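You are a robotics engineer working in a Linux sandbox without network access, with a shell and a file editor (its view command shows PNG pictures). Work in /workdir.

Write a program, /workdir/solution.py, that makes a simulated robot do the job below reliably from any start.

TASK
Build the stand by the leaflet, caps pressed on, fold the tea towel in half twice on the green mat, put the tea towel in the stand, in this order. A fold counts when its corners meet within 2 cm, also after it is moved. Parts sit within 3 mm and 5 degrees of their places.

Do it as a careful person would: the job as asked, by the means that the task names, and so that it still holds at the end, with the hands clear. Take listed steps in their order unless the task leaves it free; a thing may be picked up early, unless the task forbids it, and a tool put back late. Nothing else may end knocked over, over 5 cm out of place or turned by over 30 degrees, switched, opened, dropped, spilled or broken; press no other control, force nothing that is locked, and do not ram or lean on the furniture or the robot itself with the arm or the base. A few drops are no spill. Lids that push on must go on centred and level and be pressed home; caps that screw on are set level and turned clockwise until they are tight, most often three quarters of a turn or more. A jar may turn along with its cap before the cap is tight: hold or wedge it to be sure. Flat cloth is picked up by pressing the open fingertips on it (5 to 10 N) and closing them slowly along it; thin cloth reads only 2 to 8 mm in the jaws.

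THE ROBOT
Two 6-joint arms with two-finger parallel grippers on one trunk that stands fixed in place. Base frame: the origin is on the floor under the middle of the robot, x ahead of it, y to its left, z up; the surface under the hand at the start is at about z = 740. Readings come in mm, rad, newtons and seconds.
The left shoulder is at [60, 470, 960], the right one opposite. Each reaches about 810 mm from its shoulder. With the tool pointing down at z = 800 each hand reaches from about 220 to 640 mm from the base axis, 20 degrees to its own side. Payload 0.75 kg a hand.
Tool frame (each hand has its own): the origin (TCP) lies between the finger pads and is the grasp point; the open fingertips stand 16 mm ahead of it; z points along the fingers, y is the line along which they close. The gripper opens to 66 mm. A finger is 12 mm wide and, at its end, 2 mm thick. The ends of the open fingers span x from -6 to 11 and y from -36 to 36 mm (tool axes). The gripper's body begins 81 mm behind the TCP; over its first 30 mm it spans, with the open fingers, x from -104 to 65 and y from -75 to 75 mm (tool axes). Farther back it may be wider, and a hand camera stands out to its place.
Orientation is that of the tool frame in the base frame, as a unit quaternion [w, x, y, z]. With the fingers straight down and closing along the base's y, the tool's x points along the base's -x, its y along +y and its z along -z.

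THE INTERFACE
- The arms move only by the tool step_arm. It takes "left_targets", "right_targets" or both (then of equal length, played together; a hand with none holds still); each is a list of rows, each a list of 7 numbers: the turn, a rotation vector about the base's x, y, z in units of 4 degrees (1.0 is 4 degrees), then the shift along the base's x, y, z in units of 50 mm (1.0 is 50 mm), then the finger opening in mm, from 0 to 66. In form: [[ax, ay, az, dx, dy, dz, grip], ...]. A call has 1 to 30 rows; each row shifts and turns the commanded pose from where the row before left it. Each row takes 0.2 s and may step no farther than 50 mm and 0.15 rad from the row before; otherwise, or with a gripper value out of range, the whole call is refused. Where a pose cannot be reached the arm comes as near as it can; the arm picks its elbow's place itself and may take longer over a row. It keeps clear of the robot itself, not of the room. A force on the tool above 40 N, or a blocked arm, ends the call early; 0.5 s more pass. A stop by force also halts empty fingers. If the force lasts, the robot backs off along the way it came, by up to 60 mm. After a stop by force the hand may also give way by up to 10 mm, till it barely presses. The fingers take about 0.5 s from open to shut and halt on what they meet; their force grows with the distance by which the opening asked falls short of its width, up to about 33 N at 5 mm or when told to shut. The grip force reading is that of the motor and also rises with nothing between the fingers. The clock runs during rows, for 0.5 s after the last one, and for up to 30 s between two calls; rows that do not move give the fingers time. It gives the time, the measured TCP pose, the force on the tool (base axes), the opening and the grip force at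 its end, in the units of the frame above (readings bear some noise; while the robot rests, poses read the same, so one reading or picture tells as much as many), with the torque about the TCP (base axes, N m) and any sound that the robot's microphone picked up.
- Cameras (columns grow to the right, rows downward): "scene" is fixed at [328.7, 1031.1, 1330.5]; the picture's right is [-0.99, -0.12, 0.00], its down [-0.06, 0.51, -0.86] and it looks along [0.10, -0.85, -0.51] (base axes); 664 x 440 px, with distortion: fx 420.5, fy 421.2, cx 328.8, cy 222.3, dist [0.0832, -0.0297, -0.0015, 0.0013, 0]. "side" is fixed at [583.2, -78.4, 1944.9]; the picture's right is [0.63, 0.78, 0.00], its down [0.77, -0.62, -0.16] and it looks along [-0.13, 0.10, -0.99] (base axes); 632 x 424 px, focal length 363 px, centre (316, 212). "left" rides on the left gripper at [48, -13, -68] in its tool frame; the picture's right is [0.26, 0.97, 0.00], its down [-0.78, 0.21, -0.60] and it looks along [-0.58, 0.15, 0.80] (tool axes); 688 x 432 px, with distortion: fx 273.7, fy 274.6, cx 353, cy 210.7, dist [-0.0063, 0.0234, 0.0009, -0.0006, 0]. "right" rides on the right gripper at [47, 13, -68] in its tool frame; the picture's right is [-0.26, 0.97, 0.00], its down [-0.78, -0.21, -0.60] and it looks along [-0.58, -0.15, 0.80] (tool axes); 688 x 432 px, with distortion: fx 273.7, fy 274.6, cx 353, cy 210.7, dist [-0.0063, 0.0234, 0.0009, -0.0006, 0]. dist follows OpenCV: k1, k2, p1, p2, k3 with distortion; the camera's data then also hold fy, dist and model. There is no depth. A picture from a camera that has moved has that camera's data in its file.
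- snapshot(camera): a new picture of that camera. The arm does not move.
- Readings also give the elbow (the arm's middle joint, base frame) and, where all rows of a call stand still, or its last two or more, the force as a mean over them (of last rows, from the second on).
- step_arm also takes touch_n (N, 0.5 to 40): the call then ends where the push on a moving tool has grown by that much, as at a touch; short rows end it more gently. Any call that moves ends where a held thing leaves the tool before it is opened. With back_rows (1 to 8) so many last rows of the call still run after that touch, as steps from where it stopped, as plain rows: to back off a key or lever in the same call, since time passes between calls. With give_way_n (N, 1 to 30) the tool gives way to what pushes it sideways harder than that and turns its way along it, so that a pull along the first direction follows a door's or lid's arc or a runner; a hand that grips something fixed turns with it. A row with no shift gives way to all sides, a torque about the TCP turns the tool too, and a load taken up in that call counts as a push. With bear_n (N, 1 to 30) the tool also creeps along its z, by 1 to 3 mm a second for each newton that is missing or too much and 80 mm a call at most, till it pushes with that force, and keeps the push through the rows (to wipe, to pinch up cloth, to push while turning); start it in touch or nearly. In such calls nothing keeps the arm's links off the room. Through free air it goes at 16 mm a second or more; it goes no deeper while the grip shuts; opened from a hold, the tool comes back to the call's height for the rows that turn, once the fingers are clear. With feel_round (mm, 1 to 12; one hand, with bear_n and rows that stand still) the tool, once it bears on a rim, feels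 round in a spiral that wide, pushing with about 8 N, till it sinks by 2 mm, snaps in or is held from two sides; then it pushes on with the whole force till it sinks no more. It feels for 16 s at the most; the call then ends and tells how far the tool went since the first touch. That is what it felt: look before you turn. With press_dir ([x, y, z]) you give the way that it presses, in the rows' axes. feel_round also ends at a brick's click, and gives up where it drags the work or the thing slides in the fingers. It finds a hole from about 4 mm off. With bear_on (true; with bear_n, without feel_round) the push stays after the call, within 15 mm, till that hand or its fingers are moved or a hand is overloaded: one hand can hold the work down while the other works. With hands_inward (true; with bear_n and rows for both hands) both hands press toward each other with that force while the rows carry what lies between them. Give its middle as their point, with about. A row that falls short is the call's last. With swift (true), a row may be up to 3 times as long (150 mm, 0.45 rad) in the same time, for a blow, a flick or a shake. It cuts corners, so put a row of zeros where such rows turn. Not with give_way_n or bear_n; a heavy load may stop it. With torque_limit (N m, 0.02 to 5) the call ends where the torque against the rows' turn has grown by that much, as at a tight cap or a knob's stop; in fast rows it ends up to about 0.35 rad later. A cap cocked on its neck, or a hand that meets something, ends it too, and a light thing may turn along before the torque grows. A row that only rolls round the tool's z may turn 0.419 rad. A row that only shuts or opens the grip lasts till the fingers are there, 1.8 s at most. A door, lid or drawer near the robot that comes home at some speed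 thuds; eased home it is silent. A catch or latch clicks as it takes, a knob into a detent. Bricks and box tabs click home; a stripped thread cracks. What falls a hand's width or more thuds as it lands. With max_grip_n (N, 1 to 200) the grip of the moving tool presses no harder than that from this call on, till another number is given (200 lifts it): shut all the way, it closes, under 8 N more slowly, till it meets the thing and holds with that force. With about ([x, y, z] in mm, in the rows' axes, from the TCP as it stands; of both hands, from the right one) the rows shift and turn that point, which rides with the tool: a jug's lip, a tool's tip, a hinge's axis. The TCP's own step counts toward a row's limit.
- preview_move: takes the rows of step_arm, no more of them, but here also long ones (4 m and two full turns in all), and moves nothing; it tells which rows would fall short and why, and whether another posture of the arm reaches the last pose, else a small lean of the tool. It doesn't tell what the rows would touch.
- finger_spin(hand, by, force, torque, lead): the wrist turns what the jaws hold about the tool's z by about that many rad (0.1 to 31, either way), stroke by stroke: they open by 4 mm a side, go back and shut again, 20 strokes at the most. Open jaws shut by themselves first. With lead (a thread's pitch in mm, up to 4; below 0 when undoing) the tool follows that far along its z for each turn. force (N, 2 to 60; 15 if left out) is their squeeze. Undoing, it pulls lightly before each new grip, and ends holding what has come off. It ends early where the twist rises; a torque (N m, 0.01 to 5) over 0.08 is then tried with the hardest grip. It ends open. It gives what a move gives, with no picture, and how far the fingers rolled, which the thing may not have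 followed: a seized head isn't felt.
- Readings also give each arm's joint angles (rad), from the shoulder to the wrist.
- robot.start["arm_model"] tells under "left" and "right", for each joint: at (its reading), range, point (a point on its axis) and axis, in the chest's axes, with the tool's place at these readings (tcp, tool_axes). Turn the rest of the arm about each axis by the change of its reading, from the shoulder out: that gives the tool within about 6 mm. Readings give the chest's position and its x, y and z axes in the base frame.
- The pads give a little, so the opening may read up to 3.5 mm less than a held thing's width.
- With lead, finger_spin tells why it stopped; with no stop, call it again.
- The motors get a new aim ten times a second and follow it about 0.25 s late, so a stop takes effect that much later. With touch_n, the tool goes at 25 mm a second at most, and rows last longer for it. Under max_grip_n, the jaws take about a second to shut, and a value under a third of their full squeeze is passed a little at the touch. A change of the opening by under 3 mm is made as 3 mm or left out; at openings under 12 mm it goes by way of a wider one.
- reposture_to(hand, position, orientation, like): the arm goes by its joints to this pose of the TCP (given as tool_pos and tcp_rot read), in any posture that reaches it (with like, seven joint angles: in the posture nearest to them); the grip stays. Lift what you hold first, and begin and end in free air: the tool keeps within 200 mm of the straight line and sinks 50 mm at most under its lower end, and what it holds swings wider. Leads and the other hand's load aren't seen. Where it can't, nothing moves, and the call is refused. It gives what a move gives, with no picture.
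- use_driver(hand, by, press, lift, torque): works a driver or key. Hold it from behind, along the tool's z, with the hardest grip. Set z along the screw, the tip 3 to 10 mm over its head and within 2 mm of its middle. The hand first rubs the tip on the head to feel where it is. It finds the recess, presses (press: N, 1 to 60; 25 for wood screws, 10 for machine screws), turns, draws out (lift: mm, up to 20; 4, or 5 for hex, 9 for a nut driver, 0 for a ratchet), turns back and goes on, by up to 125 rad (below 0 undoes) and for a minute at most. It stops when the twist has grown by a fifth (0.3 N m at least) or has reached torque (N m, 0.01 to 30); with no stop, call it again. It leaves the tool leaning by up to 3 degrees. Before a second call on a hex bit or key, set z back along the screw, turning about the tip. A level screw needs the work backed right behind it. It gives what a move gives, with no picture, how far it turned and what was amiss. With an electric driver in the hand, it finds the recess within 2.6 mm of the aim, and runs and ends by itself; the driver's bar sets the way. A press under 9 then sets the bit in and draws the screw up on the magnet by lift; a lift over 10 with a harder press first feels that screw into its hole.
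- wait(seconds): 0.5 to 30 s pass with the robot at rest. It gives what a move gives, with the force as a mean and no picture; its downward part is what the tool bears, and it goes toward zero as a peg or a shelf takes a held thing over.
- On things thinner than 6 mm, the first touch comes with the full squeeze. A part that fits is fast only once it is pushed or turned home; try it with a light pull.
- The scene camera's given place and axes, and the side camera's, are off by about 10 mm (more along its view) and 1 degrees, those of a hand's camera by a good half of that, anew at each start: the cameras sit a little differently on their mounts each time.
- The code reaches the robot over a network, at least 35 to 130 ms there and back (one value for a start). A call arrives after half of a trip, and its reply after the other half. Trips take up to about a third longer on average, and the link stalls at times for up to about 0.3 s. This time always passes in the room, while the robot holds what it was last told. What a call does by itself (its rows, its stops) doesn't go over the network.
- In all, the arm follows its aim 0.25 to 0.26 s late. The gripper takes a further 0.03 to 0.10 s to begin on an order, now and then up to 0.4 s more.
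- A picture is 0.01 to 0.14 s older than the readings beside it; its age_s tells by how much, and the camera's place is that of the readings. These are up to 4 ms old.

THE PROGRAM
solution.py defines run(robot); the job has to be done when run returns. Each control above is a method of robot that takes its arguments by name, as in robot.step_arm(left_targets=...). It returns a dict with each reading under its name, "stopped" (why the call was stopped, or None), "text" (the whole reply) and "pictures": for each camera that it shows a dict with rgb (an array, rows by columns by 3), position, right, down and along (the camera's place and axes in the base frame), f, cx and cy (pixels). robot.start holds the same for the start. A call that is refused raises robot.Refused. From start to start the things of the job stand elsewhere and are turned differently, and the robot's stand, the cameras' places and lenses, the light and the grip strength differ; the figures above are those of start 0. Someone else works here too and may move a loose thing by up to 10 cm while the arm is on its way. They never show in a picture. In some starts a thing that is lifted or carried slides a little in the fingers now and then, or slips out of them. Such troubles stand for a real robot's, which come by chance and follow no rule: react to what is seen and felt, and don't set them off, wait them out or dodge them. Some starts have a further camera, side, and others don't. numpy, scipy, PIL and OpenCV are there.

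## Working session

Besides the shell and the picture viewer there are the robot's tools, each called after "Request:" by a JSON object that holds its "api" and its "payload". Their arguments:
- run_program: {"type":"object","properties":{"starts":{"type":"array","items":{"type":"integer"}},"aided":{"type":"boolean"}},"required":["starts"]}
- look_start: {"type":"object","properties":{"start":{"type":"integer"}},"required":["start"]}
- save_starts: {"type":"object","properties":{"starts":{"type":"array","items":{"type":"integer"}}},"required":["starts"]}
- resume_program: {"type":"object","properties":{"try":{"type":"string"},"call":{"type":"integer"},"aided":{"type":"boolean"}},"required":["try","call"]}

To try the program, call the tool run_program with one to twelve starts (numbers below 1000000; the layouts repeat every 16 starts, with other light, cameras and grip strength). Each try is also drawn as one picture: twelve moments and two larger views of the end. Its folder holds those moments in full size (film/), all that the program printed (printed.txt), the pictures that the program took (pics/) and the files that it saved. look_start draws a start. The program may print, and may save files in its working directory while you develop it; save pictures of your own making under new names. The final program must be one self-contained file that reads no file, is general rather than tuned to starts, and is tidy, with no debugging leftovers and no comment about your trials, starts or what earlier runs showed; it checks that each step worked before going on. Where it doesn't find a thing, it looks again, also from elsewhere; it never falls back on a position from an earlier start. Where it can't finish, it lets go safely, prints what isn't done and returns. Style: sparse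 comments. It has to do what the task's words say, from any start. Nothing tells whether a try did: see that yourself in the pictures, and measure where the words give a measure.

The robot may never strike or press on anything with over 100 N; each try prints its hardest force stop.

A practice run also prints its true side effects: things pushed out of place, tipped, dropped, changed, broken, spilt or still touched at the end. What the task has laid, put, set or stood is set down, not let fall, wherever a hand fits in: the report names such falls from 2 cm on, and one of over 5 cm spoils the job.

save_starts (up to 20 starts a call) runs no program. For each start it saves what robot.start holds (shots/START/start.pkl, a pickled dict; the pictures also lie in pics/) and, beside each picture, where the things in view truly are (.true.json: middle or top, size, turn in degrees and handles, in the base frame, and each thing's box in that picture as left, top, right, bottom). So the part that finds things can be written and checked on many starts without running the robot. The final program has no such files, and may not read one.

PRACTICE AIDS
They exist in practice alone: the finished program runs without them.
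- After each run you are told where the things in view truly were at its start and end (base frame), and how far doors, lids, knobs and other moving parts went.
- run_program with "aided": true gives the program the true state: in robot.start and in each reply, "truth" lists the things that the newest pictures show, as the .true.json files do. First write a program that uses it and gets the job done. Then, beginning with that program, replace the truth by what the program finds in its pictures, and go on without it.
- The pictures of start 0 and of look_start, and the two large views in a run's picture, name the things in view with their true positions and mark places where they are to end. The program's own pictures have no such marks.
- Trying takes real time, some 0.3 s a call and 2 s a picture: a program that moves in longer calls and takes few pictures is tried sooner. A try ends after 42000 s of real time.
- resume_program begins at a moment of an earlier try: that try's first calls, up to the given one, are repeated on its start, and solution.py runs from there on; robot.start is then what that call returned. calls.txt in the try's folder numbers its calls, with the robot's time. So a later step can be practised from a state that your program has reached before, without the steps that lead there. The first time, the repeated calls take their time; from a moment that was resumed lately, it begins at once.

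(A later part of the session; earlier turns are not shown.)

```bash
cd /workdir && cat src/g_build.py
```

```text
# ---------------------------------------------------------------- building the stand

MIDDLE = np.array([430.0, 0.0, CLOTH])
ACROSS = rz(np.pi / 2)
LEAFLET = [(LONG, frame([0, -DOWEL_Y, 0])), (LONG, frame([0, DOWEL_Y, 0])),
           (SHORT, frame([DOWEL_X, 0, 11], ACROSS)), (SHORT, frame([-DOWEL_X, 0, 11], ACROSS)),
           (LONG, frame([0, -DOWEL_Y, 22])), (LONG, frame([0, DOWEL_Y, 22])),
           (SHORT, frame([DOWEL_X, 0, 33], ACROSS)), (SHORT, frame([-DOWEL_X, 0, 33], ACROSS)),
           (BOARD, frame([DOWEL_X, 0, 44], ACROSS))]
CAP_SEATS = np.array([[-DOWEL_X, y, SLATS_TOP + CAP_HEIGHT / 2] for y in (-DOWEL_Y, DOWEL_Y)])
CARRY = {'left': TABLE + 50, 'right': BASE + WOOD_TOP + 22}
LEFT_VIEWS = ((300, 420, 5), (410, 330, 5), (520, 430, 5), (640, 350, 12), (750, 400, 25))
RIGHT_VIEWS = ((330, -430, 5), (500, -380, 5))
LEFT_SIDE, RIGHT_SIDE, BOTH_SIDES = ((200, 60), (900, 780)), ((180, -780), (820, -100)), ((180, -780), (900, 780))
PECKS = np.array([[0, 0, 0], [0, 0, 0], [0, 2, 0], [0, -2, 0], [-2, 0, 0], [2, 0, 0]])


def spine(bar, pose):
    return apply(pose, np.linspace(*bar.holes, 40)[2:-2])


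class Builder(Hands):
    """Puts the stand together. The left hand passes the parts to the right one by laying them on the mat."""

    def __init__(self, robot):
        super().__init__(robot)
        self.mat = self.swap = self.stand = self.board = None
        self.slats, self.caps, self.built, self.capped = [], [], [], []
        self.troubled = False
        self.trials = []  #dev

    def prepare(self):
        shots = []
        for arm in self.arms:
            self.resync(arm, tool_pose(arm.shoulder + [260, 0, 40], 0))
        for arm in self.arms:
            for pose in calibration_poses(arm, MIDDLE):
                self.move(arm, pose)
                shots.append(self.shoot(arm, 'cal'))
            self.rest(arm)
        if calibrate(self.arms, shots, MIDDLE) > 1:
            raise Trouble('the hand cameras could not be calibrated')
        self.mat = find_mat(shots)
        self.swap = np.array([self.mat[0, 3] - 154, 0.3 * self.mat[1, 3], TABLE])

    def survey(self, arm, views):
        return [self.look(arm, np.array([x, y, TRAY]), 0, 370, 10, tilt, 'survey') for x, y, tilt in views]

    def survey_parts(self):
        """Finds the loose slats and caps; after a trouble they may lie anywhere."""
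        shots, region = self.survey(self.left, LEFT_VIEWS), BOTH_SIDES if self.troubled else LEFT_SIDE
        for arm, views in zip(self.arms, ((), RIGHT_VIEWS)) if self.troubled else ():
            shots += self.survey(arm, [(x, arm.side * 130, 8) for x in (600, 450, 300)] + list(views))
            self.rest(arm)
        fitted = [apply(spot, points) for bar, spot in self.built for points in bar.shape.corners]
        shots = [shot.without(fitted + [seat + points for seat in CAP_SEATS for points in CAP], self.stand) for shot in shots]
        self.slats, self.caps = find_slats(shots, *region), find_caps(shots, *region)
        say('SLATS', *['%s(%d,%d,%d)%.2f' % (bar.name[0], *pose[:3, 3], merit) for bar, pose, merit in self.slats], np.array(self.caps).ravel())  #dev

    def nearer_arm(self, spot):
        return self.left if spot[1] > -20 else self.right

    def survey_stand(self):
        shots = self.survey(self.right, RIGHT_VIEWS)
        pose, reds = find_stand(shots, self.mat, SLAT_HEIGHT * (len(self.built) // 2), *RIGHT_SIDE)
        if reds < 0.3:
            raise Trouble('the base of the stand was not found')
        self.stand = pose
        return shots

    def stand_shape(self):
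        corners = [apply(spot, block) for bar, spot in self.built for block in bar.shape.blocks]
        return stand_shape([(pair.min(0), pair.max(0)) for pair in corners] + [(seat - 11, seat + 11) for seat in self.capped])

    def measure_stand(self, bar=None, held=None):
        """Brings the stand's pose up to date from two close views."""
        for _ in range(2):
            ahead = bearing(self.stand[:, 0])
            shots = [self.look(self.right, apply(self.stand, spot), ahead + turn, 270, 12, tilt, 'stand')
                     for spot, turn, tilt in (([-100, 60, 0], -0.2, 16), ([100, -60, 0], 1.5, 18))]
            if bar:
                shots = [shot.without(bar.shape.corners, shot.tool @ held) for shot in shots]
            shape = self.stand_shape()
            pose = search(shape, self.stand, shots, np.array([6, 6, 0, 0, 0, 2]))
            pose, support = fit(shape, pose, shots, np.array([3, 3, 1, 0.1, 0.1, 1]))
            say('STAND', pose[:3, 3], float(deg(bearing(pose[:, 0]))), support, 'moved', (inverse(self.stand) @ pose)[:3, 3], deg(turn_of(inverse(self.stand) @ pose)))  #dev
            keep('stand', self.calls, pose, len(self.built))  #dev
            if support > 0.6:
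                self.stand = pose
                return shots
            self.survey_stand()
        raise Trouble('the stand was not found')

    def check_stand(self, bar, held):
        """One more look at the stand, with the hand turned as it is for a long slat."""
        shot = self.look(self.right, apply(self.stand, [-100, 60, 0]), bearing(self.stand[:, 0]) - 0.2, 230, 12, 16, 'check')
        shot = shot.without(bar.shape.corners, shot.tool @ held)
        pose, support = fit(self.stand_shape(), self.stand, [shot], np.array([1, 1, 0.1, 0.05, 0.05, 0.3]))
        say('   check', support, (inverse(self.stand) @ pose)[:3, 3])  #dev
        if support < 0.5 or norm((pose - self.stand)[:2, 3]) > 2:
            self.measure_stand(bar, held)
        elif bar is LONG:
            self.stand = pose

    def measure(self, arm, bar, guess):
        """The pose of the bar that lies nearest to guess."""
        for _ in range(3):
            centre, shots = apply(guess, [0, 0, SLAT_HEIGHT]), []
            for distance, tilt in ((190, 9), (250, 20)):
                shots.append(self.look(arm, centre, handy(arm, centre, bearing(guess[:, 1])), distance, tilt=tilt, tag='bar'))
                if bar is BOARD:
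                    found = [find_board(shots[-1], guess)]
                else:
                    found = [slat[1:] for slat in find_slats(shots, centre[:2] - 220, centre[:2] + 220) if slat[0] is bar]
                found = [option for option in found if norm(option[0][:2, 3] - centre[:2]) < 130]
                pose, merit = min(found or [(guess, 0)], key=lambda option: norm(option[0][:2, 3] - centre[:2]))
                say('BAR', bar.name, pose[:3, 3], float(deg(bearing(pose[:, 0]))), float(merit), len(found))  #dev
                if merit > (0.55 if bar is BOARD else 0.7):
                    break
            if merit < 0.45:
                break
            if norm(pose[:2, 3] - centre[:2]) < 20:
                return pose
            guess = pose
        raise Trouble(f'a {bar.name} is not where it was')

    def take(self, arm, bar, pose):
        """Grips a bar in its middle; returns its pose in the hand."""
        tips = apply(pose, [0, 0, SIGN_TOP - 22 if bar is BOARD else 3.5])
        grip = tool_pose(tips + TIP * UP, handy(arm, tips, bearing(pose[:, 0])))
        grip = leaned(arm, grip, tips, margin=0.03)
        grip = raised(grip, 6 * np.abs(grip[2, :2]).sum())
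        width = self.grasp(arm, grip, 22 if bar is BOARD else 32)
        say('TAKE', arm.name, bar.name, width, (inverse(arm.pose) @ pose)[:3, 3], deg(np.arcsin(grip[2, :2])))  #dev
        if abs(width - (7 if bar is BOARD else 17)) > 2.5:
            self.let_go(arm)
            raise Trouble(f'the {arm.name} hand missed a {bar.name}')
        return squared(inverse(arm.pose) @ pose)

    def put(self, arm, held, pose, height, *by_way_of):
        """Sets the held thing down at pose, carrying it at the given height."""
        tool = pose @ inverse(held)
        self.travel(arm, *by_way_of, raised(tool, height - pose[2, 3]), raised(tool, 20), height=height + (tool - pose)[2, 3])
        self.lower(arm, tool)
        self.let_go(arm)

    def lay_on_swap(self, arm, held):
        pose = frame(self.swap, rz(np.sign(held[0, 0]) * arm.side * np.pi / 2))
        self.put(arm, held, pose, CARRY[arm.name])
        return pose

    def park_board(self):
        """Takes the price board out between the dowels to a bare spot of the table."""
        arm, shots = self.right, self.survey_stand()
        pose = self.measure(arm, BOARD, self.stand @ frame(axes=ACROSS) if self.board is None else self.board)
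        footprint = [[x, y, 0] for x in range(-120, 121, 10) for y in (-20, 0, 20)]
        spots = [raised(self.stand @ frame([x, y, 0]), TABLE - BASE) for x, y in ((0, -190), (40, -190), (80, -190), (0, -170))]
        spot = max(spots, key=lambda spot: min(share_of(WOOD, apply(spot, footprint), shots), 0.95))
        held = self.take(arm, BOARD, pose)
        spot = spot if held[0, 0] < 0 else spot @ HALF_TURN
        between = np.abs(apply(inverse(self.stand) @ pose, BOARD.holes)[:, 0]).max() < 70
        height = BASE + 12 if between else CARRY[arm.name]
        try:
            self.put(arm, held, spot, height, frame(at_height(spot[:3, 3], height + held[2, 3]), arm.goal[:3, :3]))
        finally:
            level = BASE if apply(inverse(self.stand), arm.goal[:3, 3])[1] > -113 else TABLE
            self.board = frame(at_height(arm.goal[:3, 3], level), rz(bearing((arm.goal @ held)[:, 0])))
        self.measure_stand()

    def bring_near(self, arm, bar, pose):
        """Drags a slat that lies beyond a good grip toward the robot, as far as the table is bare."""
        centre = apply(pose, [0, 0, SLAT_HEIGHT])
        heading = arm.natural_heading(centre)
        heading += wrap(bearing(pose[:, 1]) - heading, np.pi)
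        ahead = toward(heading)
        shot = self.look(arm, centre - 125 * ahead, heading, 260, 4, 4, 'lane')
        lanes = [spine(bar, shifted(pose, -step * ahead - SLAT_HEIGHT * UP)) for step in range(25, 130, 5)]
        by = -max(10 + 5 * np.cumprod([share_of(WOOD, lane, [shot]) > 0.9 for lane in lanes]).sum(), 20) * ahead
        say('DRAG', centre, by)  #dev
        self.drag(arm, centre + 2 * ahead, centre + 2 * ahead + by, heading)
        return shifted(pose, by)

    def pass_slat(self, bar):
        """Lays a slat of that kind where the right hand takes it: a stray one first, else the nearest."""
        if not any(slat[0] is bar for slat in self.slats):
            self.survey_parts()
        ranks = {k: (merit < 0.75, pose[1, 3] > 130, norm(pose[:2, 3] - self.left.shoulder[:2]))
                 for k, (kind, pose, merit) in enumerate(self.slats) if kind is bar}
        if not ranks:
            raise Trouble(f'no {bar.name} was found')
        pose = self.slats.pop(min(ranks, key=ranks.get))[1]
        if norm(pose[:2, 3] - self.swap[:2]) < 30:
            return pose
        arm = self.nearer_arm(pose[:3, 3])
        pose = self.measure(arm, bar, pose)
        for _ in range(3):
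            grip = leaned(arm, tool_pose(pose[:3, 3] + TIP * UP, bearing(pose[:, 0])), pose[:3, 3], margin=0.03)
            if abs(grip[2, 1]) < np.sin(rad(13)):
                break
            pose = self.measure(arm, bar, self.bring_near(arm, bar, pose))
        pose = self.lay_on_swap(arm, self.take(arm, bar, pose))
        self.rest(arm)
        return pose

    def take_to_mount(self, bar, guess):
        """The right hand takes a bar; returns its exact pose in the hand and the pivot that the camera reads for it."""
        arm = self.right
        pose = self.measure(arm, bar, guess)
        if pose[:3, 0] @ guess[:3, 0] < 0:
            pose = pose @ HALF_TURN
        held = self.take(arm, bar, pose)
        shot = self.shoot(arm, 'ref')
        pose, support = fit(bar.shape, shot.tool @ held, [shot], np.array([0.01, 1, 0.1, 0.1, 0.1, 0.5]))
        held = inverse(shot.tool) @ pose
        say('HELD', held[:3, 3], float(deg(wrap(bearing(held[:, 0]), np.pi))), deg(held[2, :2]), support)  #dev
        if support < 0.3:
            raise Trouble(f'a {bar.name} does not lie in the hand as it should')
        return held, pivot_in_hand(shot, bar, held)

    def wiggle(self, arm, held, depth, bias):
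        """Sinks by depth while the ends of the held bar wander, so that each hole passes over its dowel."""
        start, rows = arm.goal, []
        for k in range(1, 41):
            wrist = frame(-HAND * UP, spin(held[:3, 1] * rad(0.65) * np.sin(np.pi * k / 10))) @ frame(HAND * UP)
            swing = held @ frame(axes=rz(rad(1.3) * np.sin(np.pi * k / 4))) @ inverse(held)
            rows.append(arm.reading_for(raised(start, -depth * k / 40) @ wrist @ swing) + bias)
        arm.goal = raised(start, -depth)
        return self.send({arm: rows})

    def mount(self, bar, spot, held, zero):
        """Threads the held bar on its dowels, the taller one first, and lowers it; False if it is still in the hand."""
        arm, ends = self.right, bar.holes * [1, 1, 0]
        tool = self.stand @ spot @ inverse(held)
        if bar is not BOARD and tool[:3, 0] @ toward(handy(arm, tool[:3, 3], heading_of(tool))) > 0:
            spot = spot @ HALF_TURN
        tops = np.where(apply(spot, ends)[:, 0] > 0, WOOD_TOP, RED_TOP)

        def pivot(tag):
            return pivot_in_hand(self.shoot(arm, tag), bar, held) - zero

        def heights(angle):
            return apply(inverse(self.stand) @ arm.pose @ pivoted(held, angle), ends)[:, 2]

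        self.check_stand(bar, held)
        place = self.stand @ shifted(spot, PECKS[self.misses % len(PECKS)])
        aim = raised(place, tops.max() - spot[2, 3]) @ inverse(held)
        self.travel(arm, raised(aim, 20), height=aim[2, 3] + 20)
        bias, angle = self.home_in(arm, raised(aim, 6), within=0.55), pivot('hover')
        seat = raised(arm.goal, (place @ inverse(held) - arm.goal)[2, 3])
        at = (apply(inverse(self.stand) @ arm.pose @ held, ends) - apply(spot, ends))[:, :2].ravel()  #dev
        if abs(angle) > rad(0.8 if bar is BOARD else 0.5):
            say('SLID')  #dev
            self.move(arm, raised(aim, 30))
            return False
        for top in np.unique(tops)[::-1]:
            stopped = self.wiggle(arm, held, heights(angle)[tops == top].max() - top + 6, bias)
            if not stopped and heights(angle).min() > top - 4.5 and bar is not LONG:
                self.press(arm, [6, 10], aim[2, 3] - 4)
            angle = pivot('engaged')
            say('PECK', bar.name, self.misses, heights(angle) - tops, float(deg(angle)), at, (apply(inverse(self.stand) @ arm.pose @ held, ends) - apply(spot, ends))[:, :2].ravel(), arm.force)  #dev
            if stopped or heights(angle)[tops == top].max() > top - 2:
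                self.misses += 1
                self.move(arm, raised(arm.goal, aim[2, 3] + 35 - arm.goal[2, 3]), speed=60)
                if arm.force[2] > -5.5 or abs(pivot('lifted')) < rad(6):
                    return False
                self.move(arm, raised(aim, -6), speed=60)
                break
        else:
            self.sink(arm, [raised(seat, -2)], bias, 3.0)
            if heights(angle).mean() > spot[2, 3] + 2:
                self.press(arm, [6, 10], seat[2, 3] + 1)
        say('SEAT', heights(0) - spot[2, 3], arm.force, (inverse(self.stand @ spot) @ arm.pose @ held)[:3, 3])  #dev
        seated = heights(0).mean() < spot[2, 3] + 4
        self.let_go(arm)
        if not seated:
            raise Trouble(f'a {bar.name} sticks on its dowels')
        return True

    def add(self, count):
        """Puts on the part that the leaflet has after so many others."""
        bar, spot = LEAFLET[count]
        if len(self.built) == count:
            self.misses = 0
            guess = self.board if bar is BOARD else self.pass_slat(bar)
            for _ in range(10):
                held, zero = self.take_to_mount(bar, guess)
                if self.mount(bar, spot, held, zero):
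                    break
                if bar is BOARD:
                    self.put(self.right, held, self.right.taken @ held, CARRY['right'])
                else:
                    guess = self.lay_on_swap(self.right, held)
                self.measure_stand()
            else:
                raise Trouble(f'a {bar.name} does not go on its dowels')
            self.built.append((bar, spot))
        share = share_of(bar.colour, spine(bar, self.stand @ spot), self.measure_stand())
        say('BUILT', len(self.built), float(share), 'call', self.calls)  #dev
        if share < 0.3:
            self.built.pop()
            raise Trouble(f'a {bar.name} is not in its place')

    def measure_cap(self, arm, spot):
        for _ in range(3):
            heading = arm.natural_heading(spot)
            shots = [self.look(arm, spot, heading, 160, 14, 12, 'cap')]
            found = find_caps(shots, spot[:2] - 130, spot[:2] + 130)
            if not found:
                break
            aimed, spot = spot, min(found, key=lambda cap: norm(cap - spot))
            if norm(aimed - spot) < 25:
                shots.append(self.look(arm, spot, heading - arm.side * 0.5, 190, 14, 38, 'cap'))
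                pose, overlap = cap_pose(shots, spot)
                say('CAP', pose[:3, 3], pose[:3, 2], overlap)  #dev
                if overlap > 0.8:
                    return pose
        raise Trouble('a cap is not where it was')

    def take_cap(self, arm, pose, grip):
        width = self.grasp(arm, grip, 38)
        say('TAKE cap', width, (inverse(arm.pose) @ pose)[:3, 3], deg(np.arcsin(grip[2, :2])))  #dev
        if not 19 < width < 25:
            self.let_go(arm)
            raise Trouble(f'the {arm.name} hand missed a cap')
        held = inverse(arm.pose) @ pose
        held[1, 3] = 0
        return held

    def take_upright_cap(self, arm, pose):
        tips = pose[:3, 3] - 4.5 * UP
        grip = leaned(arm, tool_pose(tips + TIP * UP, arm.natural_heading(tips)), pose[:3, 3] + 3 * UP, margin=0.03)
        return self.take_cap(arm, frame(pose[:3, 3], rz(heading_of(grip))), grip)

    def turn_cap(self, arm, pose):
        """Takes a cap that is not upright with the hand leaning one way and sets it down leaning the other."""
        centre, head = pose[:3, 3], pose[:3, 2]
        heading = bearing(head) if head[2] > -0.9 else arm.natural_heading(centre)
        way = np.sign(toward(heading) @ toward(handy(arm, centre, heading)))
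        grip = tool_pose(centre, handy(arm, centre, heading), -way * rad(33))
        grip = leaned(arm, shifted(grip, -9 * grip[:3, 2]), centre, margin=0.03)
        held = self.take_cap(arm, pose, grip)
        tool = tool_pose(self.swap, -arm.side * np.pi / 2, way * rad(35))
        place = frame(self.swap + [0, arm.side * 100 * (way < 0), 13], (tool @ held)[:3, :3])
        say('TURN', place[:3, 2])  #dev
        self.put(arm, held, place, TABLE + 55)
        return place[:3, 3]

    def pass_cap(self):
        """Stands a cap where the right hand takes it."""
        if not self.caps:
            self.survey_parts()
        if not self.caps:
            raise Trouble('no cap was found')
        self.caps.sort(key=lambda spot: (spot[1] > 130, norm(spot - self.left.shoulder)))
        spot = self.caps.pop(0)
        arm = self.nearer_arm(spot)
        for _ in range(4):
            pose = self.measure_cap(arm, spot)
            if pose[2, 2] > 0.9:
                break
            spot = self.turn_cap(arm, pose)
        else:
            raise Trouble('a cap does not stand upright')
        if norm(pose[:2, 3] - self.swap[:2]) > 35:
            held = self.take_upright_cap(arm, pose)
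            pose = frame(self.swap + CAP_HEIGHT / 2 * UP, rz(arm.natural_heading(self.swap)))
            self.put(arm, held, pose, CARRY[arm.name] + 5)
        self.rest(arm)
        return pose[:3, 3]

    def set_cap(self, seat):
        """Fetches a cap and pushes it onto its dowel as far as the grip allows."""
        arm = self.right
        held = self.take_upright_cap(arm, self.measure_cap(arm, self.pass_cap()))
        for again in (False, True):
            if again:
                self.measure_stand()
            top = apply(self.stand, at_height(seat, RED_TOP))
            heading = arm.natural_heading(top)
            shot = self.look(arm, top, heading, 125, 14, 10, 'stub')
            stub, overlap = match(STUB, frame(top), [shot], [red_near(shot, top - 5 * UP, 12)], [2, 2, 0, 0])
            if overlap > 0.7:
                break
        cap = shot.tool @ held
        seen, covers = match(CAP, cap, [shot], [red_near(shot, cap[:3, 3], 15)], [1, 1, 0, 0])
        say('STUB', stub[:3, 3] - top, overlap, 'in hand', (inverse(cap) @ seen)[:3, 3], covers)  #dev
        if overlap < 0.7 or covers < 0.8 or norm((seen - cap)[:3, 3]) > 1.6:
            raise Trouble('a cap or its dowel is not where it was')
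        aim = frame(stub[:3, 3] + CAP_HEIGHT / 2 * UP, rz(heading - arm.side * CAMERA_TURN)) @ inverse(held)
        self.move(arm, raised(aim, 22))
        bias = self.home_in(arm, raised(aim, 4), within=0.3)
        self.sink(arm, [raised(arm.goal, -4)], bias, 1.0)
        say('   touch', (arm.pose - aim)[:3, 3], arm.force)  #dev
        self.press(arm, [3, 5, 7, 10, 14, 18, 22, 26], aim[2, 3] - (RED_TOP - SLATS_TOP) + 1)
        self.press(arm, [2], 0)
        self.let_go(arm)

    def cap_on(self, seat):
        """The middle of the cap on that seat's dowel, if there is one."""
        try:
            centre = self.measure_cap(self.right, apply(self.stand, seat))[:3, 3]
        except Trouble:
            return None
        say('CAPPED', centre - apply(self.stand, seat))  #dev
        return centre if norm(centre - apply(self.stand, seat)) < 18 else None

    def add_cap(self, seat):
        arm = self.right
        if not self.troubled or self.cap_on(seat) is None:
            self.set_cap(seat)
        centre = self.cap_on(seat)
        if centre is None:
            raise Trouble('a cap did not stay on its dowel')
        above = tool_pose(centre + (CAP_HEIGHT / 2 + TIP) * UP, arm.natural_heading(centre))
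        self.travel(arm, raised(above, 40), raised(above, 14), opening=0)
        self.settle(arm, within=1.5, tries=3)
        self.move(arm, above, speed=30)
        self.press(arm, [5, 12, 20, 26, 30], 0)
        proud = apply(inverse(self.stand) @ arm.pose, TIP * UP)[2] - SLATS_TOP - CAP_HEIGHT
        say('PROUD', proud)  #dev
        self.move(arm, raised(arm.pose, 40), speed=60)
        self.jaws(arm, OPEN)
        if proud > 2:
            raise Trouble('a cap is not home')
        self.capped.append(seat)
        self.measure_stand()
```

```bash
cd /workdir && cat src/e_find.py | sed -n 1,305p
```

```text
# ---------------------------------------------------------------- the parts and how they are found

SLAT_WIDTH, SLAT_HEIGHT, HOLE, HOLE_INSET = 18.0, 11.0, 4.85, 10.0
BASE, TRAY = TABLE + 12.0, TABLE + 9.0
DOWEL_X, DOWEL_Y, DOWEL, RED_TOP, WOOD_TOP = 130.0, 100.0, 3.95, 55.0, 67.0
CAP_HEIGHT, SIGN_TOP, SLATS_TOP = 19.0, 53.0, 44.0
MAT, TOWEL, STRIP, FOLDED = np.array([[170.0, 240.0], [140.0, 200.0], [70.0, 200.0], [70.0, 100.0]])
HALF_TURN = frame(axes=rz(np.pi))


class Bar:
    """A kind of slat. Its frame lies in the middle of its underside, with x along it."""

    def __init__(self, name, colour, length, sign=()):
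        self.name, self.colour, self.length = name, colour, length
        self.span = length - 2 * HOLE_INSET
        self.block = np.array([[-length / 2, -SLAT_WIDTH / 2, 0], [length / 2, SLAT_WIDTH / 2, SLAT_HEIGHT]])
        self.holes = np.array([[side * self.span / 2, 0, SLAT_HEIGHT] for side in (-1, 1)])
        self.shape = Shape([self.block, *sign], rings=[(*hole, HOLE) for hole in self.holes])


LONG, SHORT = Bar('long slat', WOOD, 280.0), Bar('short slat', TEAL, 220.0)
BOARD = Bar('price board', DARK, 220.0, [[[-80, -3.8, SLAT_HEIGHT], [80, 3.8, SIGN_TOP]]])


def discs(*profile):
    return np.concatenate([ring(0, 0, z, radius, np.arange(28) * np.pi / 14)[0] for z, radius in profile])


# The cap's frame lies in its middle, with z toward its head; the stub's lies in the top of a red dowel.
CAP = [discs((-9.5, 11), (4, 11)), discs((4, 11), (6.5, 12), (8.5, 11.3), (9.5, 9.3))]
STUB = [discs((SLATS_TOP - RED_TOP, DOWEL), (-1, DOWEL), (0, DOWEL - 0.8))]


def stand_shape(screens=()):
    """The stand's frame lies in the middle of the base's top, with x toward the wooden dowels."""
    rods = [(x, y, 0, WOOD_TOP if x > 0 else RED_TOP, DOWEL) for x in (-DOWEL_X, DOWEL_X) for y in (-DOWEL_Y, DOWEL_Y)]
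    return Shape([[[-143, -113, -12], [143, 113, 0]]], rods, screens=screens)


def share_of(colour, points, shots):
    """Which share of the points has that colour, going by the pictures that see them."""
    seen = np.array([shot.colour_at(points) for shot in shots])
    return (seen == colour).sum(0).sum(-1) / np.maximum((seen > 0).sum(0).sum(-1), 1)


def best_rectangle(chart, merits, half_x, half_y, band, step):
    """The level pose (height zero) of the rectangle with the most merit just inside it and the least just outside.

    Also gives the share of its outline that the merits bear out.
    """
    reach = int((np.hypot(half_x, half_y) + band) / chart.cell)
    x, y = np.meshgrid(*[np.arange(-reach, reach + 1) * chart.cell] * 2)
    peaks = []
    for turn in rad(np.arange(-90, 90, step)):
        c, s = np.cos(turn), np.sin(turn)
        out = np.maximum(np.abs(c * x + s * y) - half_x, np.abs(c * y - s * x) - half_y)
        mask = (-np.clip(2 * out / chart.cell, -1, 1) * (np.abs(out) < band)).astype(np.float32)
        merit = cv2.filter2D(merits.astype(np.float32), -1, mask, borderType=cv2.BORDER_CONSTANT) / np.abs(mask).sum()
        peaks.append((merit.max(), turn, chart.place(np.unravel_index(merit.argmax(), merit.shape)[::-1])))
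    share, turn, spot = max(peaks, key=lambda peak: peak[0])
    return frame(at_height(spot, 0), rz(turn)), share


def find_holes(shot, chart, z):
    """Dark spots in wood or teal: (colour, place)."""
    holes, turns = [], np.arange(8) * np.pi / 4
    green = lookup(shot.smooth[..., 1] * shot.clear, chart.pixels(shot, z))
    around = np.sort([np.roll(green, (6.8 / chart.cell * toward(turn)[:2]).round().astype(int), (1, 0))
                      for turn in turns], axis=0)
    depth = cv2.GaussianBlur(green, (0, 0), 2.2 / chart.cell) / (around[1:4].mean(0) + 1)
    lowest = (depth == cv2.erode(depth, np.ones((11, 11)))) & (depth < 0.9) & (around[0] > 0)
    for spot in chart.place(np.argwhere(lowest)[:, ::-1]):
        rim = shot.colour_at(ring(*spot, z, 7.0, turns)[0])
        if shot.colour_at([[*spot, z]])[0] not in (UNSEEN, RED):
            holes += [(colour, at_height(spot, z)) for colour in (WOOD, TEAL) if (rim == colour).sum() >= 5]
    return holes


def slat_guesses(shot, bar, holes):
    """Poses in which the bar might lie, going by two of the holes, or by one and the edges that run from it."""
    eye, line = shot.camera[:3, 3], np.linspace(12, bar.span - 40, 30)[:, None]
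    for first, second in itertools.combinations(holes, 2):
        scale = bar.span / norm(second - first)
        middle = eye + scale * ((first + second) / 2 - eye) - SLAT_HEIGHT * UP
        if -8 < middle[2] - TABLE < 35 and share_of(bar.colour, first + line * unit(second - first), [shot]) > 0.6:
            yield frame(middle, rz(bearing(second - first)))
    axes = np.array([rz(turn) for turn in rad(np.arange(0, 360, 0.5))])
    for spot in holes:
        lanes = [spot + line * axes[:, None, :, 0] + side * axes[:, None, :, 1] for side in (-13, -5, 5, 13)]
        shades = [lookup(shot.smooth * shot.clear[..., None], shot.project(lane)) for lane in lanes]
        seen = np.min(shades, axis=(0, 3)) > 0
        steps = [np.minimum(norm(a - b, axis=2) / (norm(a + b, axis=2) + 1), 0.08) for a, b in (shades[:2], shades[2:])]
        filled = np.minimum(share_of(bar.colour, lanes[1], [shot]), share_of(bar.colour, lanes[2], [shot]))
        best = (filled + (seen * sum(steps)).sum(1) / (seen.sum(1) + 3)).argmax()
        for level in (TABLE, TRAY) if filled[best] > 0.7 else ():
            hole = eye + (spot - eye) * (level + SLAT_HEIGHT - eye[2]) / (spot[2] - eye[2])
            yield frame(hole + bar.span / 2 * axes[best, :, 0] - SLAT_HEIGHT * UP, axes[best])


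def find_slats(shots, low, high):
    """The slats that lie flat in a region: (bar, pose, merit), best first. One end may be covered."""
    chart, found = Chart(low, high, 1.0), []
    every = {shot: find_holes(shot, chart, TRAY + 7) for shot in shots}
    marks = {shot: shot.project([spot for _, spot in holes]) for shot, holes in every.items() if holes}
    for shot, holes in every.items():
        for bar in (LONG, SHORT):
            spine, spread = np.linspace(*bar.holes, 30), np.array([2, 2, 2, 0.1, 0.5, 1])
            for guess in slat_guesses(shot, bar, [spot for colour, spot in holes if colour == bar.colour]):
                pose, support = fit(bar.shape, guess, [shot], spread)
                if support > 0.5 and len(shots) > 1:
                    pose, support = fit(bar.shape, pose, shots, spread)
                colours = np.array([other.colour_at(apply(pose, spine)) for other in shots])
                if support > 0.5 and (colours == bar.colour).any(0).sum() > 10:
                    matched = sum(any(norm(pixels - other.project(hole), axis=1).min() < 4 for other, pixels in marks.items())
                                  for hole in apply(pose, bar.holes))
                    found.append((bar, pose, support * np.sqrt(np.mean(colours.any(0))) * (0.6 + 0.2 * matched)))
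    slats = []
    for bar, pose, merit in sorted(found, key=lambda slat: -slat[2]):
        if not any(lies_along(bar, pose, other, 14 if merit > 0.7 else 24) for _, other, _ in slats):
            slats.append((bar, pose, merit))
    return slats


def lies_along(bar, pose, other, within):
    ends = apply(inverse(other) @ pose, bar.holes)
    return abs(ends[:, 1].mean()) < within and abs(ends[:, 0].mean()) < bar.span / 2 and np.ptp(ends[:, 1]) < 50


def find_board(shot, near):
    """The price board standing within reach of a pose, and its merit. Its lettering faces its own y."""
    grey = shot.smooth.max(2)
    dark = (grey < 0.42 * np.percentile(grey[shot.clear > 0], 90)) & (shot.colours == DARK)
    merits = (2.0 * cv2.morphologyEx(dark.astype(np.uint8), cv2.MORPH_CLOSE, np.ones((9, 9))) - 1) * shot.clear
    chart = Chart(near[:2, 3] - 250, near[:2, 3] + 250, 2.0)
    level = raised(best_rectangle(chart, lookup(merits, chart.pixels(shot, near[2, 3] + 15)), 108, 14, 14, 1.0)[0], near[2, 3])
    options = []
    for across in range(-15, 16, 3):
        pose = search(BOARD.shape, level @ frame([0, across, 0]), [shot], np.array([6, 1.5, 0, 0, 0, 1.5]), 1500)
        options.append(fit(BOARD.shape, pose, [shot], np.array([2, 2, 2, 0.1, 0.3, 1])))
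    pose, support = max(options, key=lambda option: (merits * shot.cover(BOARD.shape.corners, option[0])).sum())
    side = np.sign(apply(inverse(pose), shot.camera[:3, 3])[1])
    face = apply(pose, [[x, 3.8 * side, z] for x in range(-70, 70, 2) for z in range(22, 44, 2)])
    shades = lookup(grey, shot.project(face))
    lettered = np.mean(shades > 1.6 * np.percentile(shades, 25)) > 0.06
    say('   board', pose[:3, 3], support, float(np.mean(shades > 1.6 * np.percentile(shades, 25))))  #dev
    filled = merits[shot.cover(BOARD.shape.corners, pose) > 0].mean()
    return pose if lettered == (side > 0) else pose @ HALF_TURN, support * (filled > 0.6)


def squared(held):
    """The pose in the hand that the pads give a bar: midway between them and parallel to them."""
    along, across = unit(held[:3, 0] * [1, 0, 1]), np.sign(held[1, 1]) * np.array([0, 1, 0])
    return frame(held[:3, 3] * [1, 0, 1], np.c_[along, across, np.cross(along, across)])


def pivoted(held, angle):
    pads = np.array([1.0, 0.0, 11.0])
    return frame(pads, ry(angle)) @ shifted(held, -pads)


def pivot_in_hand(shot, bar, held):
    """How far a held bar has turned between the pads, going by its far hole or the edges of its sign."""
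    if bar is BOARD:
        pose, _ = fit(bar.shape, shot.tool @ held, [shot], np.array([0.01, 0.1, 0.01, 0.01, 5, 0.01]))
        say('      pivot', float(deg(turn_of(inverse(shot.tool) @ pose @ inverse(held))[1])), _)  #dev
        return turn_of(inverse(shot.tool) @ pose @ inverse(held))[1]
    angles = rad(np.arange(-10, 10, 0.04))
    lanes = [[-np.sign(held[0, 0]) * (bar.span / 2 + x), np.sign(held[1, 1]) * y, SLAT_HEIGHT]
             for x in range(-9, 10) for y in (-7, -4, -3, -2, -1, 0, 1)]
    pixels = shot.project([apply(shot.tool @ pivoted(held, angle), lanes) for angle in angles])
    colours = lookup(shot.smooth * shot.arm.tint, pixels).reshape(len(angles), 19, -1, 3)
    hole = colours[:, 6:13].mean(1)
    rim = np.minimum(np.minimum(colours[:, :4].mean(1), colours[:, 15:].mean(1)), hole[:, :1])
    # A finger, which has no colour, may hide a part of the hole.
    depth = (np.maximum(rim - hole, 0)[..., 1] * (np.ptp(rim, axis=2) > 20)).mean(1) / colours[..., 1].max()
    say('      pivot', float(deg(angles[depth.argmax()])), float(depth.max()))  #dev
    return angles[depth.argmax()] if depth.max() > 0.04 else 0.0


def find_stand(shots, mat, level, low, high):
    """The rough pose of the stand, built up to level, and whether its red dowels are where that puts them."""
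    chart = Chart(low, high, 3.0)
    colours = chart.colours(shots, BASE + level / 2)
    merits = 1.0 * np.isin(colours, (PALE, TEAL)) - np.isin(colours, (WOOD, GREEN, RED))
    merits = np.where(on_mat(chart, mat, 25), -1, merits)
    pose = raised(best_rectangle(chart, merits, 143, 91 if level else 113, 20, 2.0)[0], BASE)
    shape = stand_shape([[[-139, -109, 0], [139, 109, level]]] if level else ())
    pose = search(shape, pose, shots, np.array([10, 14, 0, 0, 0, 3]), 20000)
    pose, _ = fit(shape, pose, shots, np.array([3, 3, 2, 0.2, 0.2, 1]))
    shafts = [[-DOWEL_X, y, z] for y in (-DOWEL_Y, DOWEL_Y) for z in np.arange(level + 3, RED_TOP, 3)]
    pose = max((pose, pose @ HALF_TURN), key=lambda option: share_of(RED, apply(option, shafts), shots))
    return pose, share_of(RED, apply(pose, shafts), shots)


def solid_red(red, scale):
    """The parts of a red mask, at scale pixels to the mm, that are as broad as a cap; printed lines are not."""
    _, labels, stats, _ = cv2.connectedComponentsWithStats((~red).astype(np.uint8), connectivity=4)
    filled = (red | (stats[labels, cv2.CC_STAT_AREA] < 80 * scale ** 2)).astype(np.uint8)
    size = int(8 * scale) * 2 + 1
    core = cv2.morphologyEx(filled, cv2.MORPH_OPEN, cv2.getStructuringElement(cv2.MORPH_ELLIPSE, (size, size)))
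    return filled & cv2.dilate(core, np.ones((int(scale) * 2 + 1,) * 2))


def find_caps(shots, low, high):
    """Rough places of the red blobs of a cap's size."""
    level, chart, caps = TRAY + 8, Chart(low, high, 1.0), []
    for shot in shots:
        colours = lookup(shot.colours, chart.pixels(shot, level), cv2.INTER_NEAREST)
        _, _, stats, middles = cv2.connectedComponentsWithStats(solid_red(colours == RED, 1.0))
        for area, spot in zip(stats[1:, cv2.CC_STAT_AREA], chart.place(middles[1:])):
            if area < 1400:
                caps.append((norm(spot - shot.camera[:2, 3]), at_height(spot, level)))
    kept = []
    for _, spot in sorted(caps, key=lambda cap: cap[0]):
        if all(norm(spot - other) > 22 for other in kept):
            kept.append(spot)
    return kept


def red_near(shot, centre, reach):
    return (shot.colours == RED) & (shot.cover([discs((-reach, reach), (reach, reach))], frame(centre)) > 0)


def match(solids, pose, shots, blobs, steps):
    """Moves pose along x, y, z and about z until its outlines best cover the blobs; returns it and the overlap."""
    def overlap(pose):
        masks = [shot.cover(solids, pose) & shot.clear for shot in shots]
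        both = sum(cv2.countNonZero(mask & blob) for mask, blob in zip(masks, blobs))
        return both / max(sum(map(cv2.countNonZero, masks + blobs)) - both, 1)

    blobs, best = [blob.astype(np.uint8) for blob in blobs], -1.0
    moves = [move for move in np.r_[np.diag(steps), -np.diag(steps)] if move.any()]
    for share in (1, 0.5, 0.25, 0.1, 0.05):
        for _ in range(12):
            options = [frame(pose[:3, 3] + share * move[:3], rz(rad(share * move[3])) @ pose[:3, :3]) for move in moves]
            score, option = max(((overlap(option), option) for option in [pose] + options), key=lambda pair: pair[0])
            if score <= best:
                break
            best, pose = score, option
    return pose, best


def cap_pose(shots, spot):
    """The pose of the cap at spot, upright, on its side or on its head, and how well it fits."""
    blobs = [solid_red(red_near(shot, spot, 26), shot.lens[0, 0] / norm(spot - shot.camera[:3, 3])) for shot in shots]
    pose, overlap = match(CAP, frame(spot), shots, blobs, [3, 3, 3, 0])
    options = [match(CAP, frame(pose[:3, 3], axes), shots, blobs, [1, 1, 1, turn])
               for axes, turn in [(rx(np.pi), 0)] + [(rz(rad(turn)) @ ry(rad(86)), 15) for turn in range(0, 360, 60)]]
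    other = max(options, key=lambda option: option[1])
    say('   cap', pose[:3, 3], overlap, np.array([option[1] for option in options]))  #dev
    return other if other[1] > overlap + 0.015 else (pose, overlap)


def find_mat(shots):
    chart = Chart((200, -520), (780, 460), 4.0)
    colours = chart.colours(shots, TABLE)
    return raised(best_rectangle(chart, 1.0 * (colours == GREEN) - (colours == WOOD), *MAT, 20, 2.0)[0], CLOTH)


def on_mat(chart, mat, inset):
    return (np.abs(apply(inverse(mat), np.stack([chart.x, chart.y, 0 * chart.x], -1))[..., :2]) < MAT - inset).all(-1)


class ClothView:
    """Tells cloth from what it lies on in some pictures. Poses of cloth are level."""

    def __init__(self, shots, mat):
        self.shots, self.mat = shots, mat

    def merits(self, chart):
        colours = chart.colours(self.shots, CLOTH)
        cloth = np.isin(colours, (PALE, RED)) | on_mat(chart, self.mat, 6) & np.isin(colours, (WOOD, DARK))
        return np.select([cloth, colours == UNSEEN], [1, 0], -1).astype(np.float32)

    def whole(self, half):
        """The rectangle of cloth with these half sizes, x pointing away from the robot, and how well it fits."""
        chart = Chart((150, -480), (780, 460), 3.0)
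        pose, share = best_rectangle(chart, self.merits(chart), *half, 24, 2.0)
        return raised(pose, CLOTH), share

    def corner(self, guess, side, legs, reach, turns=12):
        """The corner near guess, where the edge that x points out of meets the one on the given side, and how clear it is.

        legs are the lengths of the two edges to go by.
        """
        size = max(legs) + 1.5 * reach + 10
        chart, peaks = Chart(guess[:2, 3] - size, guess[:2, 3] + size, 1.0), []
        merits = self.merits(chart)
        x, y = np.meshgrid(*[np.arange(-leg - reach - 6, reach + 7) for leg in legs[::-1]], indexing='ij')
        spots, near = np.stack([x + 0.5, side * (y + 0.5), 0 * x], -1), np.maximum(np.abs(x), np.abs(y)) <= reach
        for turn in rad(np.arange(-turns, turns + 1, 1.5)):
            pose = guess @ frame(axes=rz(turn))
            seen = lookup(merits, chart.cells(apply(pose, spots - [0.5, side * 0.5, 0])), cv2.INTER_NEAREST)
            shares = []
            for axis, leg in enumerate(legs):
                steps = np.mean([(np.roll(seen, k, axis) > 0) & (np.roll(seen, -1 - k, axis) < 0) for k in range(5)], axis=0)
                total = np.cumsum(steps, 1 - axis)
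                shares.append((total - np.roll(total, leg, 1 - axis)) / leg)
            merit = np.sqrt(np.maximum(shares[0] * shares[1], 0)) * near
            peaks.append((merit.max(), pose @ frame(spots.reshape(-1, 3)[merit.argmax()])))
        share, pose = max(peaks, key=lambda peak: peak[0])
        return pose, share
```

```bash
cd /workdir
cat dev/e34.py; echo ------; cat dev/e16.py | head -80; cd dev; ./lg.sh "PEEK|SCOOP" 075 | cut -c1-260 | head -30
```

```text
Q = dict(force=10, first=12, light=2, w=66, across=8, along=5, flat=2, n=3)
VARIANTS = {}
def run(robot):
    try:
        Q.update(VARIANTS.get(run_number(), {})); say(Q)
        job = resumed_cloth(Folder, robot, '045_start9')
        peek(job, 'start')
        arm = job.left
        spot = np.array([414, 80, CLOTH])
        for trial in range(Q['n']):
            shot = job.look(arm, spot, arm.natural_heading(spot), 330, 14, 10, 'folded')
            towel, share = job.cloth([shot]).whole(FOLDED[::-1])
            say('towel', towel[:3, 3], float(deg(bearing(towel[:, 0]))), float(share))
            spot, heading = apply(towel, [Q['along'], Q['across'], 0]), bearing(towel[:, 0])
            pitch = least_pitch(arm, spot, heading)
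            pose = lambda h, y=0: [tip_pose(spot + h * UP + y * towel[:3, 1], heading, pitch)]
            job.travel(arm, *pose(60), *pose(25), opening=Q['w'])
            job.move(arm, *pose(12), speed=60); job.settle(arm, within=1.5)
            job.move(arm, *pose(2), speed=30)
            job.follow({arm: pose(2) * 3}, speed=0, push={arm: -Q['force'] * UP})
            def tell(tag):
                say(tag, arm.opening, tips(arm) - apply(arm.goal, TIP * UP), deg(turn_of(arm.pose @ inverse(arm.goal))), arm.force); peek(job, tag); job.shoot(arm, tag)
            job.send({arm: [arm.aim] * 4}, grips={arm: Q['w'] - Q['first']})
            job.follow({arm: pose(2) * 2}, speed=0, push={arm: -Q['light'] * UP}); tell('half')
            job.send({arm: [arm.aim] * 12}, grips={arm: 0}); job.jaws(arm, 0, 2); tell('shut')
            job.move(arm, *pose(130), speed=60); tell('up')
            job.move(arm, *pose(40), *pose(3), speed=60); tell('down')
            job.follow({arm: pose(2) * 2}, speed=0, push={arm: -Q['flat'] * UP})
            job.send({arm: [arm.aim] * 14}, grips={arm: Q['w']}); job.jaws(arm, Q['w'], 2)
            job.move(arm, *pose(60), speed=60); tell('free')
        job.look(arm, spot, arm.natural_heading(spot), 330, 14, 10, 'folded')
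    except Exception:
        say(traceback.format_exc())
------
def run(robot):
    V = run_number() % 3
    try:
        rig = resumed(robot, 0, '006_start0')
        arm = rig.right
        rig.resync(rig.left, rest_pose(rig.left)); rig.resync(arm, tool_pose([260, -520, 1000], 0))
        rig.move(rig.left, tool_pose([150, 700, 1000], 1.0))
        c = peek(rig, 'fold2', ('scene',))
        X, Y = np.eye(3)[:2]
        edge, inward, heading, w, L, pitch = [([331, -42, 741], X, np.pi / 2, 58, 140, 0), ([398, 58, 741], -Y, 0.1, 58, 200, rad(15)), ([400, -143, 741], Y, 0, 66, 200, 0)][V]
        say('V', V)
        g = scoop(rig, arm, np.array(edge, float), heading, inward, w, 6, 4, 7, pitch)
        hem = w - 12; L -= hem
        def P(p, h, hd=heading): return lean_pose(arm, at_height(p, CLOTH + h), hd)
        rig.move(arm, P(g, 20), P(g + inward * L * 0.4, L * 0.7), P(g + inward * L * 0.6, L + 50), speed=80); say(arm.opening); peek(rig, 'up', ('scene',)); rig.shoot(arm, 'scoop')
        turn = [-np.pi / 2, 0, 0][V]; hd = heading + turn; d = rz(turn) @ inward
        centre = np.array([430, -60, 0.]); far = centre + d * (L + hem) / 2
        rig.move(arm, P(far + 15 * d, L + 50, hd), speed=80); rig.send({arm: [arm.aim] * 4}); peek(rig, 'hang', ('scene',))
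        rig.move(arm, P(far, L + 10, hd), P(far - d * L * 0.5, L * 0.6, hd), P(far - d * L * 0.85, L * 0.25, hd), P(far - d * L, 10, hd), speed=60); peek(rig, 'laid', ('scene',))
        rig.follow({arm: [P(far - d * (L + w / 2), 10, hd)]}, speed=25, grips={arm: w}); rig.shoot(arm, 'scoop')
        rig.move(arm, raised(arm.goal, 60), speed=60)
        rig.move(arm, lean_pose(arm, at_height(centre, 930) + [-20, 0, 0], 0, rad(10))); rig.shoot(arm, 'scoop')
        rig.move(arm, rest_pose(arm))
        c = peek(rig, 'end', ('scene',))
    except Exception:
        say(traceback.format_exc())
== 075_start9
PEEK 4 start [[533,58,747],[531,53,741],[537,55,743],[529,52,745]] gaps [-4,-6,-2] [6,2,2] second [2,5,6] [-8,-3,2] worst 9
SCOOP [ 4.8  -0.2  -5.6  13.   -4.85 -6.42  2.99]
PEEK 15 scooped [[526,57,749],[526,54,741],[532,53,743],[525,52,746]] gaps [-1,-5,-3] [6,-1,2] second [0,3,8] [-7,-1,3] worst 9
PEEK 18 up [[527,64,814],[477,63,791],[498,56,799],[521,67,809]] gaps [-6,3,-5] [21,-7,8] second [50,1,23] [23,11,10] worst 55
PEEK 21 down [[529,70,752],[481,63,741],[485,58,741],[529,75,750]] gaps [0,5,-2] [4,-5,0] second [48,7,11] [44,17,9] worst 50
PEEK 25 free [[532,68,751],[481,62,741],[488,55,741],[531,73,748]] gaps [-1,5,-3] [7,-7,0] second [51,6,10] [43,18,7] worst 52
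SCOOP [ 8.4  -2.3  -0.7  15.9  -3.75 -5.88  2.91]
PEEK 38 scooped [[528,70,755],[478,59,741],[489,52,741],[527,74,751]] gaps [-1,4,-4] [11,-7,0] second [50,11,14] [38,22,10] worst 53
PEEK 41 up [[542,72,823],[511,87,802],[524,60,815],[537,80,810]] gaps [-5,8,-13] [13,-27,13] second [31,-15,21] [13,20,-5] worst 40
PEEK 44 down [[537,66,756],[504,75,742],[511,53,741],[536,75,754]] gaps [-1,9,-2] [7,-22,-1] second [33,-9,14] [25,22,13] worst 37
PEEK 48 free [[536,60,761],[505,72,741],[510,50,741],[536,69,758]] gaps [0,9,-3] [5,-22,0] second [31,-12,20] [26,19,17] worst 39
SCOOP [ 9.3  -6.    1.   17.1  -6.51 -6.16  2.91]
PEEK 59 scooped [[532,57,763],[505,70,741],[510,50,741],[531,68,758]] gaps [-1,11,-5] [5,-20,0] second [27,-13,22] [21,18,17] worst 37
PEEK 62 up [[553,72,822],[513,83,801],[531,61,814],[543,80,811]] gaps [-10,8,-11] [18,-22,13] second [40,-11,21] [12,19,-3] worst 46
PEEK 65 down [[537,55,760],[507,78,741],[522,50,741],[538,66,757]] gaps [1,11,-3] [15,-28,0] second [30,-23,19] [16,16,16] worst 42
PEEK 69 free [[532,47,743],[507,77,741],[534,49,741],[534,58,742]] gaps [2,11,-1] [27,-28,0] second [25,-30,2] [0,9,1] worst 39
```

```bash
cd /workdir/dev; cat lg.sh t52.py t28.py t30.py; ./lg.sh "PEEK|SCOOP|END" 101 | cut -c1-260 | head -20; ls ../runs | tail -20
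```

```text
#!/bin/bash
pat=$1; shift
for r in "$@"; do for d in /workdir/runs/${r}*; do echo "== $(basename $d)"; grep -E "$pat|Error|Trouble|STOP" $d/log.txt | cut -c1-200; done; done
from lib import *
# all watcher peeks with the given tags: RUN tags [x0,y0,x1,y1] [cols]
E=records(sys.argv[1],'peek'); tags=sys.argv[2].split(',')
x0,y0,x1,y1=eval(sys.argv[3]) if len(sys.argv)>3 else (220,0,490,170)
Q=[e for e in E if e[1] in tags and e[2]!='scene']; k=375/(x1-x0)
ims=[cv2.resize(e[3][y0:y1,x0:x1],None,fx=k,fy=k,interpolation=cv2.INTER_CUBIC) for e in Q]; lab=[e[1] for e in Q]
for s in shots(sys.argv[1],tint=False):
    if s.tag in tags: ims.append(cv2.resize(s.rgb[:int(340*(y1-y0)/(x1-x0)),180:520],ims[0].shape[1::-1])); lab.append(s.tag)
grid(ims,cols=int(sys.argv[4]) if len(sys.argv)>4 else 4,labels=lab)
from lib import *
tags=sys.argv[1].split(','); ims=[];lab=[]
for r in sys.argv[2:]:
    E=records(r,'peek')
    for t in tags:
        Q=[e for e in E if e[1]==t and e[2]!='scene']
        if Q: ims.append(cv2.resize(Q[-1][3][0:190,230:480],None,fx=1.5,fy=1.5,interpolation=cv2.INTER_CUBIC))
        else: ims.append(np.zeros((10,10,3),np.uint8))
        lab.append(r+' '+t)
grid(ims,cols=len(tags),labels=lab)
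from lib import *
# scene peeks cropped round the mat: RUN tags(comma; or -skip) [zoom] [dx,dy] [hand shot tags]
r=sys.argv[1]; tags=sys.argv[2].lstrip('-').split(','); neg=sys.argv[2].startswith('-')
z=float(sys.argv[3]) if len(sys.argv)>3 else 1.25
dx,dy=eval(sys.argv[4]) if len(sys.argv)>4 else (0,0)
P,L=peeks(r); g=P[0].astype(int); m=(g[...,1]>1.3*g[...,0])&(g[...,1]>1.15*g[...,2])&(g[...,1]>40); y,x=np.median(np.argwhere(m),0).astype(int)
w,h=int(187/z),int(140/z)
x=int(np.clip(x+dx,w,P[0].shape[1]-w)); y=int(np.clip(y+dy-35,h,P[0].shape[0]-h))
ims=[cv2.resize(p[y-h:y+h,x-w:x+w],(375,280),interpolation=cv2.INTER_CUBIC) for p,l in zip(P,L) if (l in tags)!=neg]; lab=[l for l in L if (l in tags)!=neg]
for s in shots(r,tint=False):
    if len(sys.argv)>5 and s.tag in sys.argv[5].split(','): ims.append(s.rgb[:280,165:540]); lab.append(s.tag+' '+s.arm.name)
grid(ims,cols=4,labels=lab)
== 101_start28
END right [ 518.03 -157.23  741.  ] [ 369.48 -144.03  741.  ] 149.14 -95.08 0.75
PEEK 848 end [[516,52,741],[526,36,749],[524,52,743],[515,38,743]] gaps [-1,-14,2] [-2,16,-6] second [-10,16,-8] [-9,-14,0] worst 20
SCOOP [  7.8   -6.7  -10.7   23.1    2.47 -15.52   0.43]
PEEK 857 scooped [[515,50,742],[525,24,752],[519,51,751],[514,37,743]] gaps [-1,-13,1] [-6,27,-1] second [-10,26,-10] [-5,-14,-8] worst 30
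PEEK 860 stow [[505,18,742],[515,-19,748],[509,12,744],[505,-1,743]] gaps [0,-19,1] [-6,31,-4] second [-10,37,-6] [-4,-13,-1] worst 39
PEEK 867 stow [[532,-367,754],[554,-425,762],[537,-393,759],[534,-403,755]] gaps [2,-36,1] [-17,32,-3] second [-22,58,-8] [-3,-10,-4] worst 63
PEEK 871 stow [[532,-367,754],[555,-424,762],[537,-393,759],[534,-403,755]] gaps [2,-36,1] [-18,31,-3] second [-23,57,-8] [-3,-10,-4] worst 62
PEEK 876 stow [[532,-367,754],[554,-423,759],[536,-393,761],[534,-403,755]] gaps [2,-36,1] [-18,30,2] second [-22,56,-5] [-2,-10,-6] worst 60
PEEK 879 stow [[578,-391,754],[569,-450,761],[569,-420,767],[564,-426,755]] gaps [-14,-35,1] [0,30,6] second [9,59,-7] [-5,-6,-12] worst 60
PEEK 882 stow [[611,-430,754],[575,-482,763],[590,-455,767],[582,-457,755]] gaps [-29,-27,1] [15,27,4] second [36,52,-9] [-8,-2,-12] worst 64
PEEK 885 stow [[615,-470,754],[555,-503,762],[583,-486,768],[577,-483,755]] gaps [-38,-13,1] [28,17,6] second [60,33,-8] [-6,3,-13] worst 69
PEEK 888 stow [[614,-473,755],[556,-506,763],[584,-487,764],[576,-484,755]] gaps [-38,-11,0] [28,19,1] second [58,33,-8] [-8,3,-9] worst 67
090_start0
091_start2
092_start7
093_start2
094_start7
095_start18
095_start25
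095_start29
095_start34
095_start41
095_start45
095_start50
095_start57
095_start61
096_start28
097_start28
098_start28
099_start28
100_start28
101_start28
```

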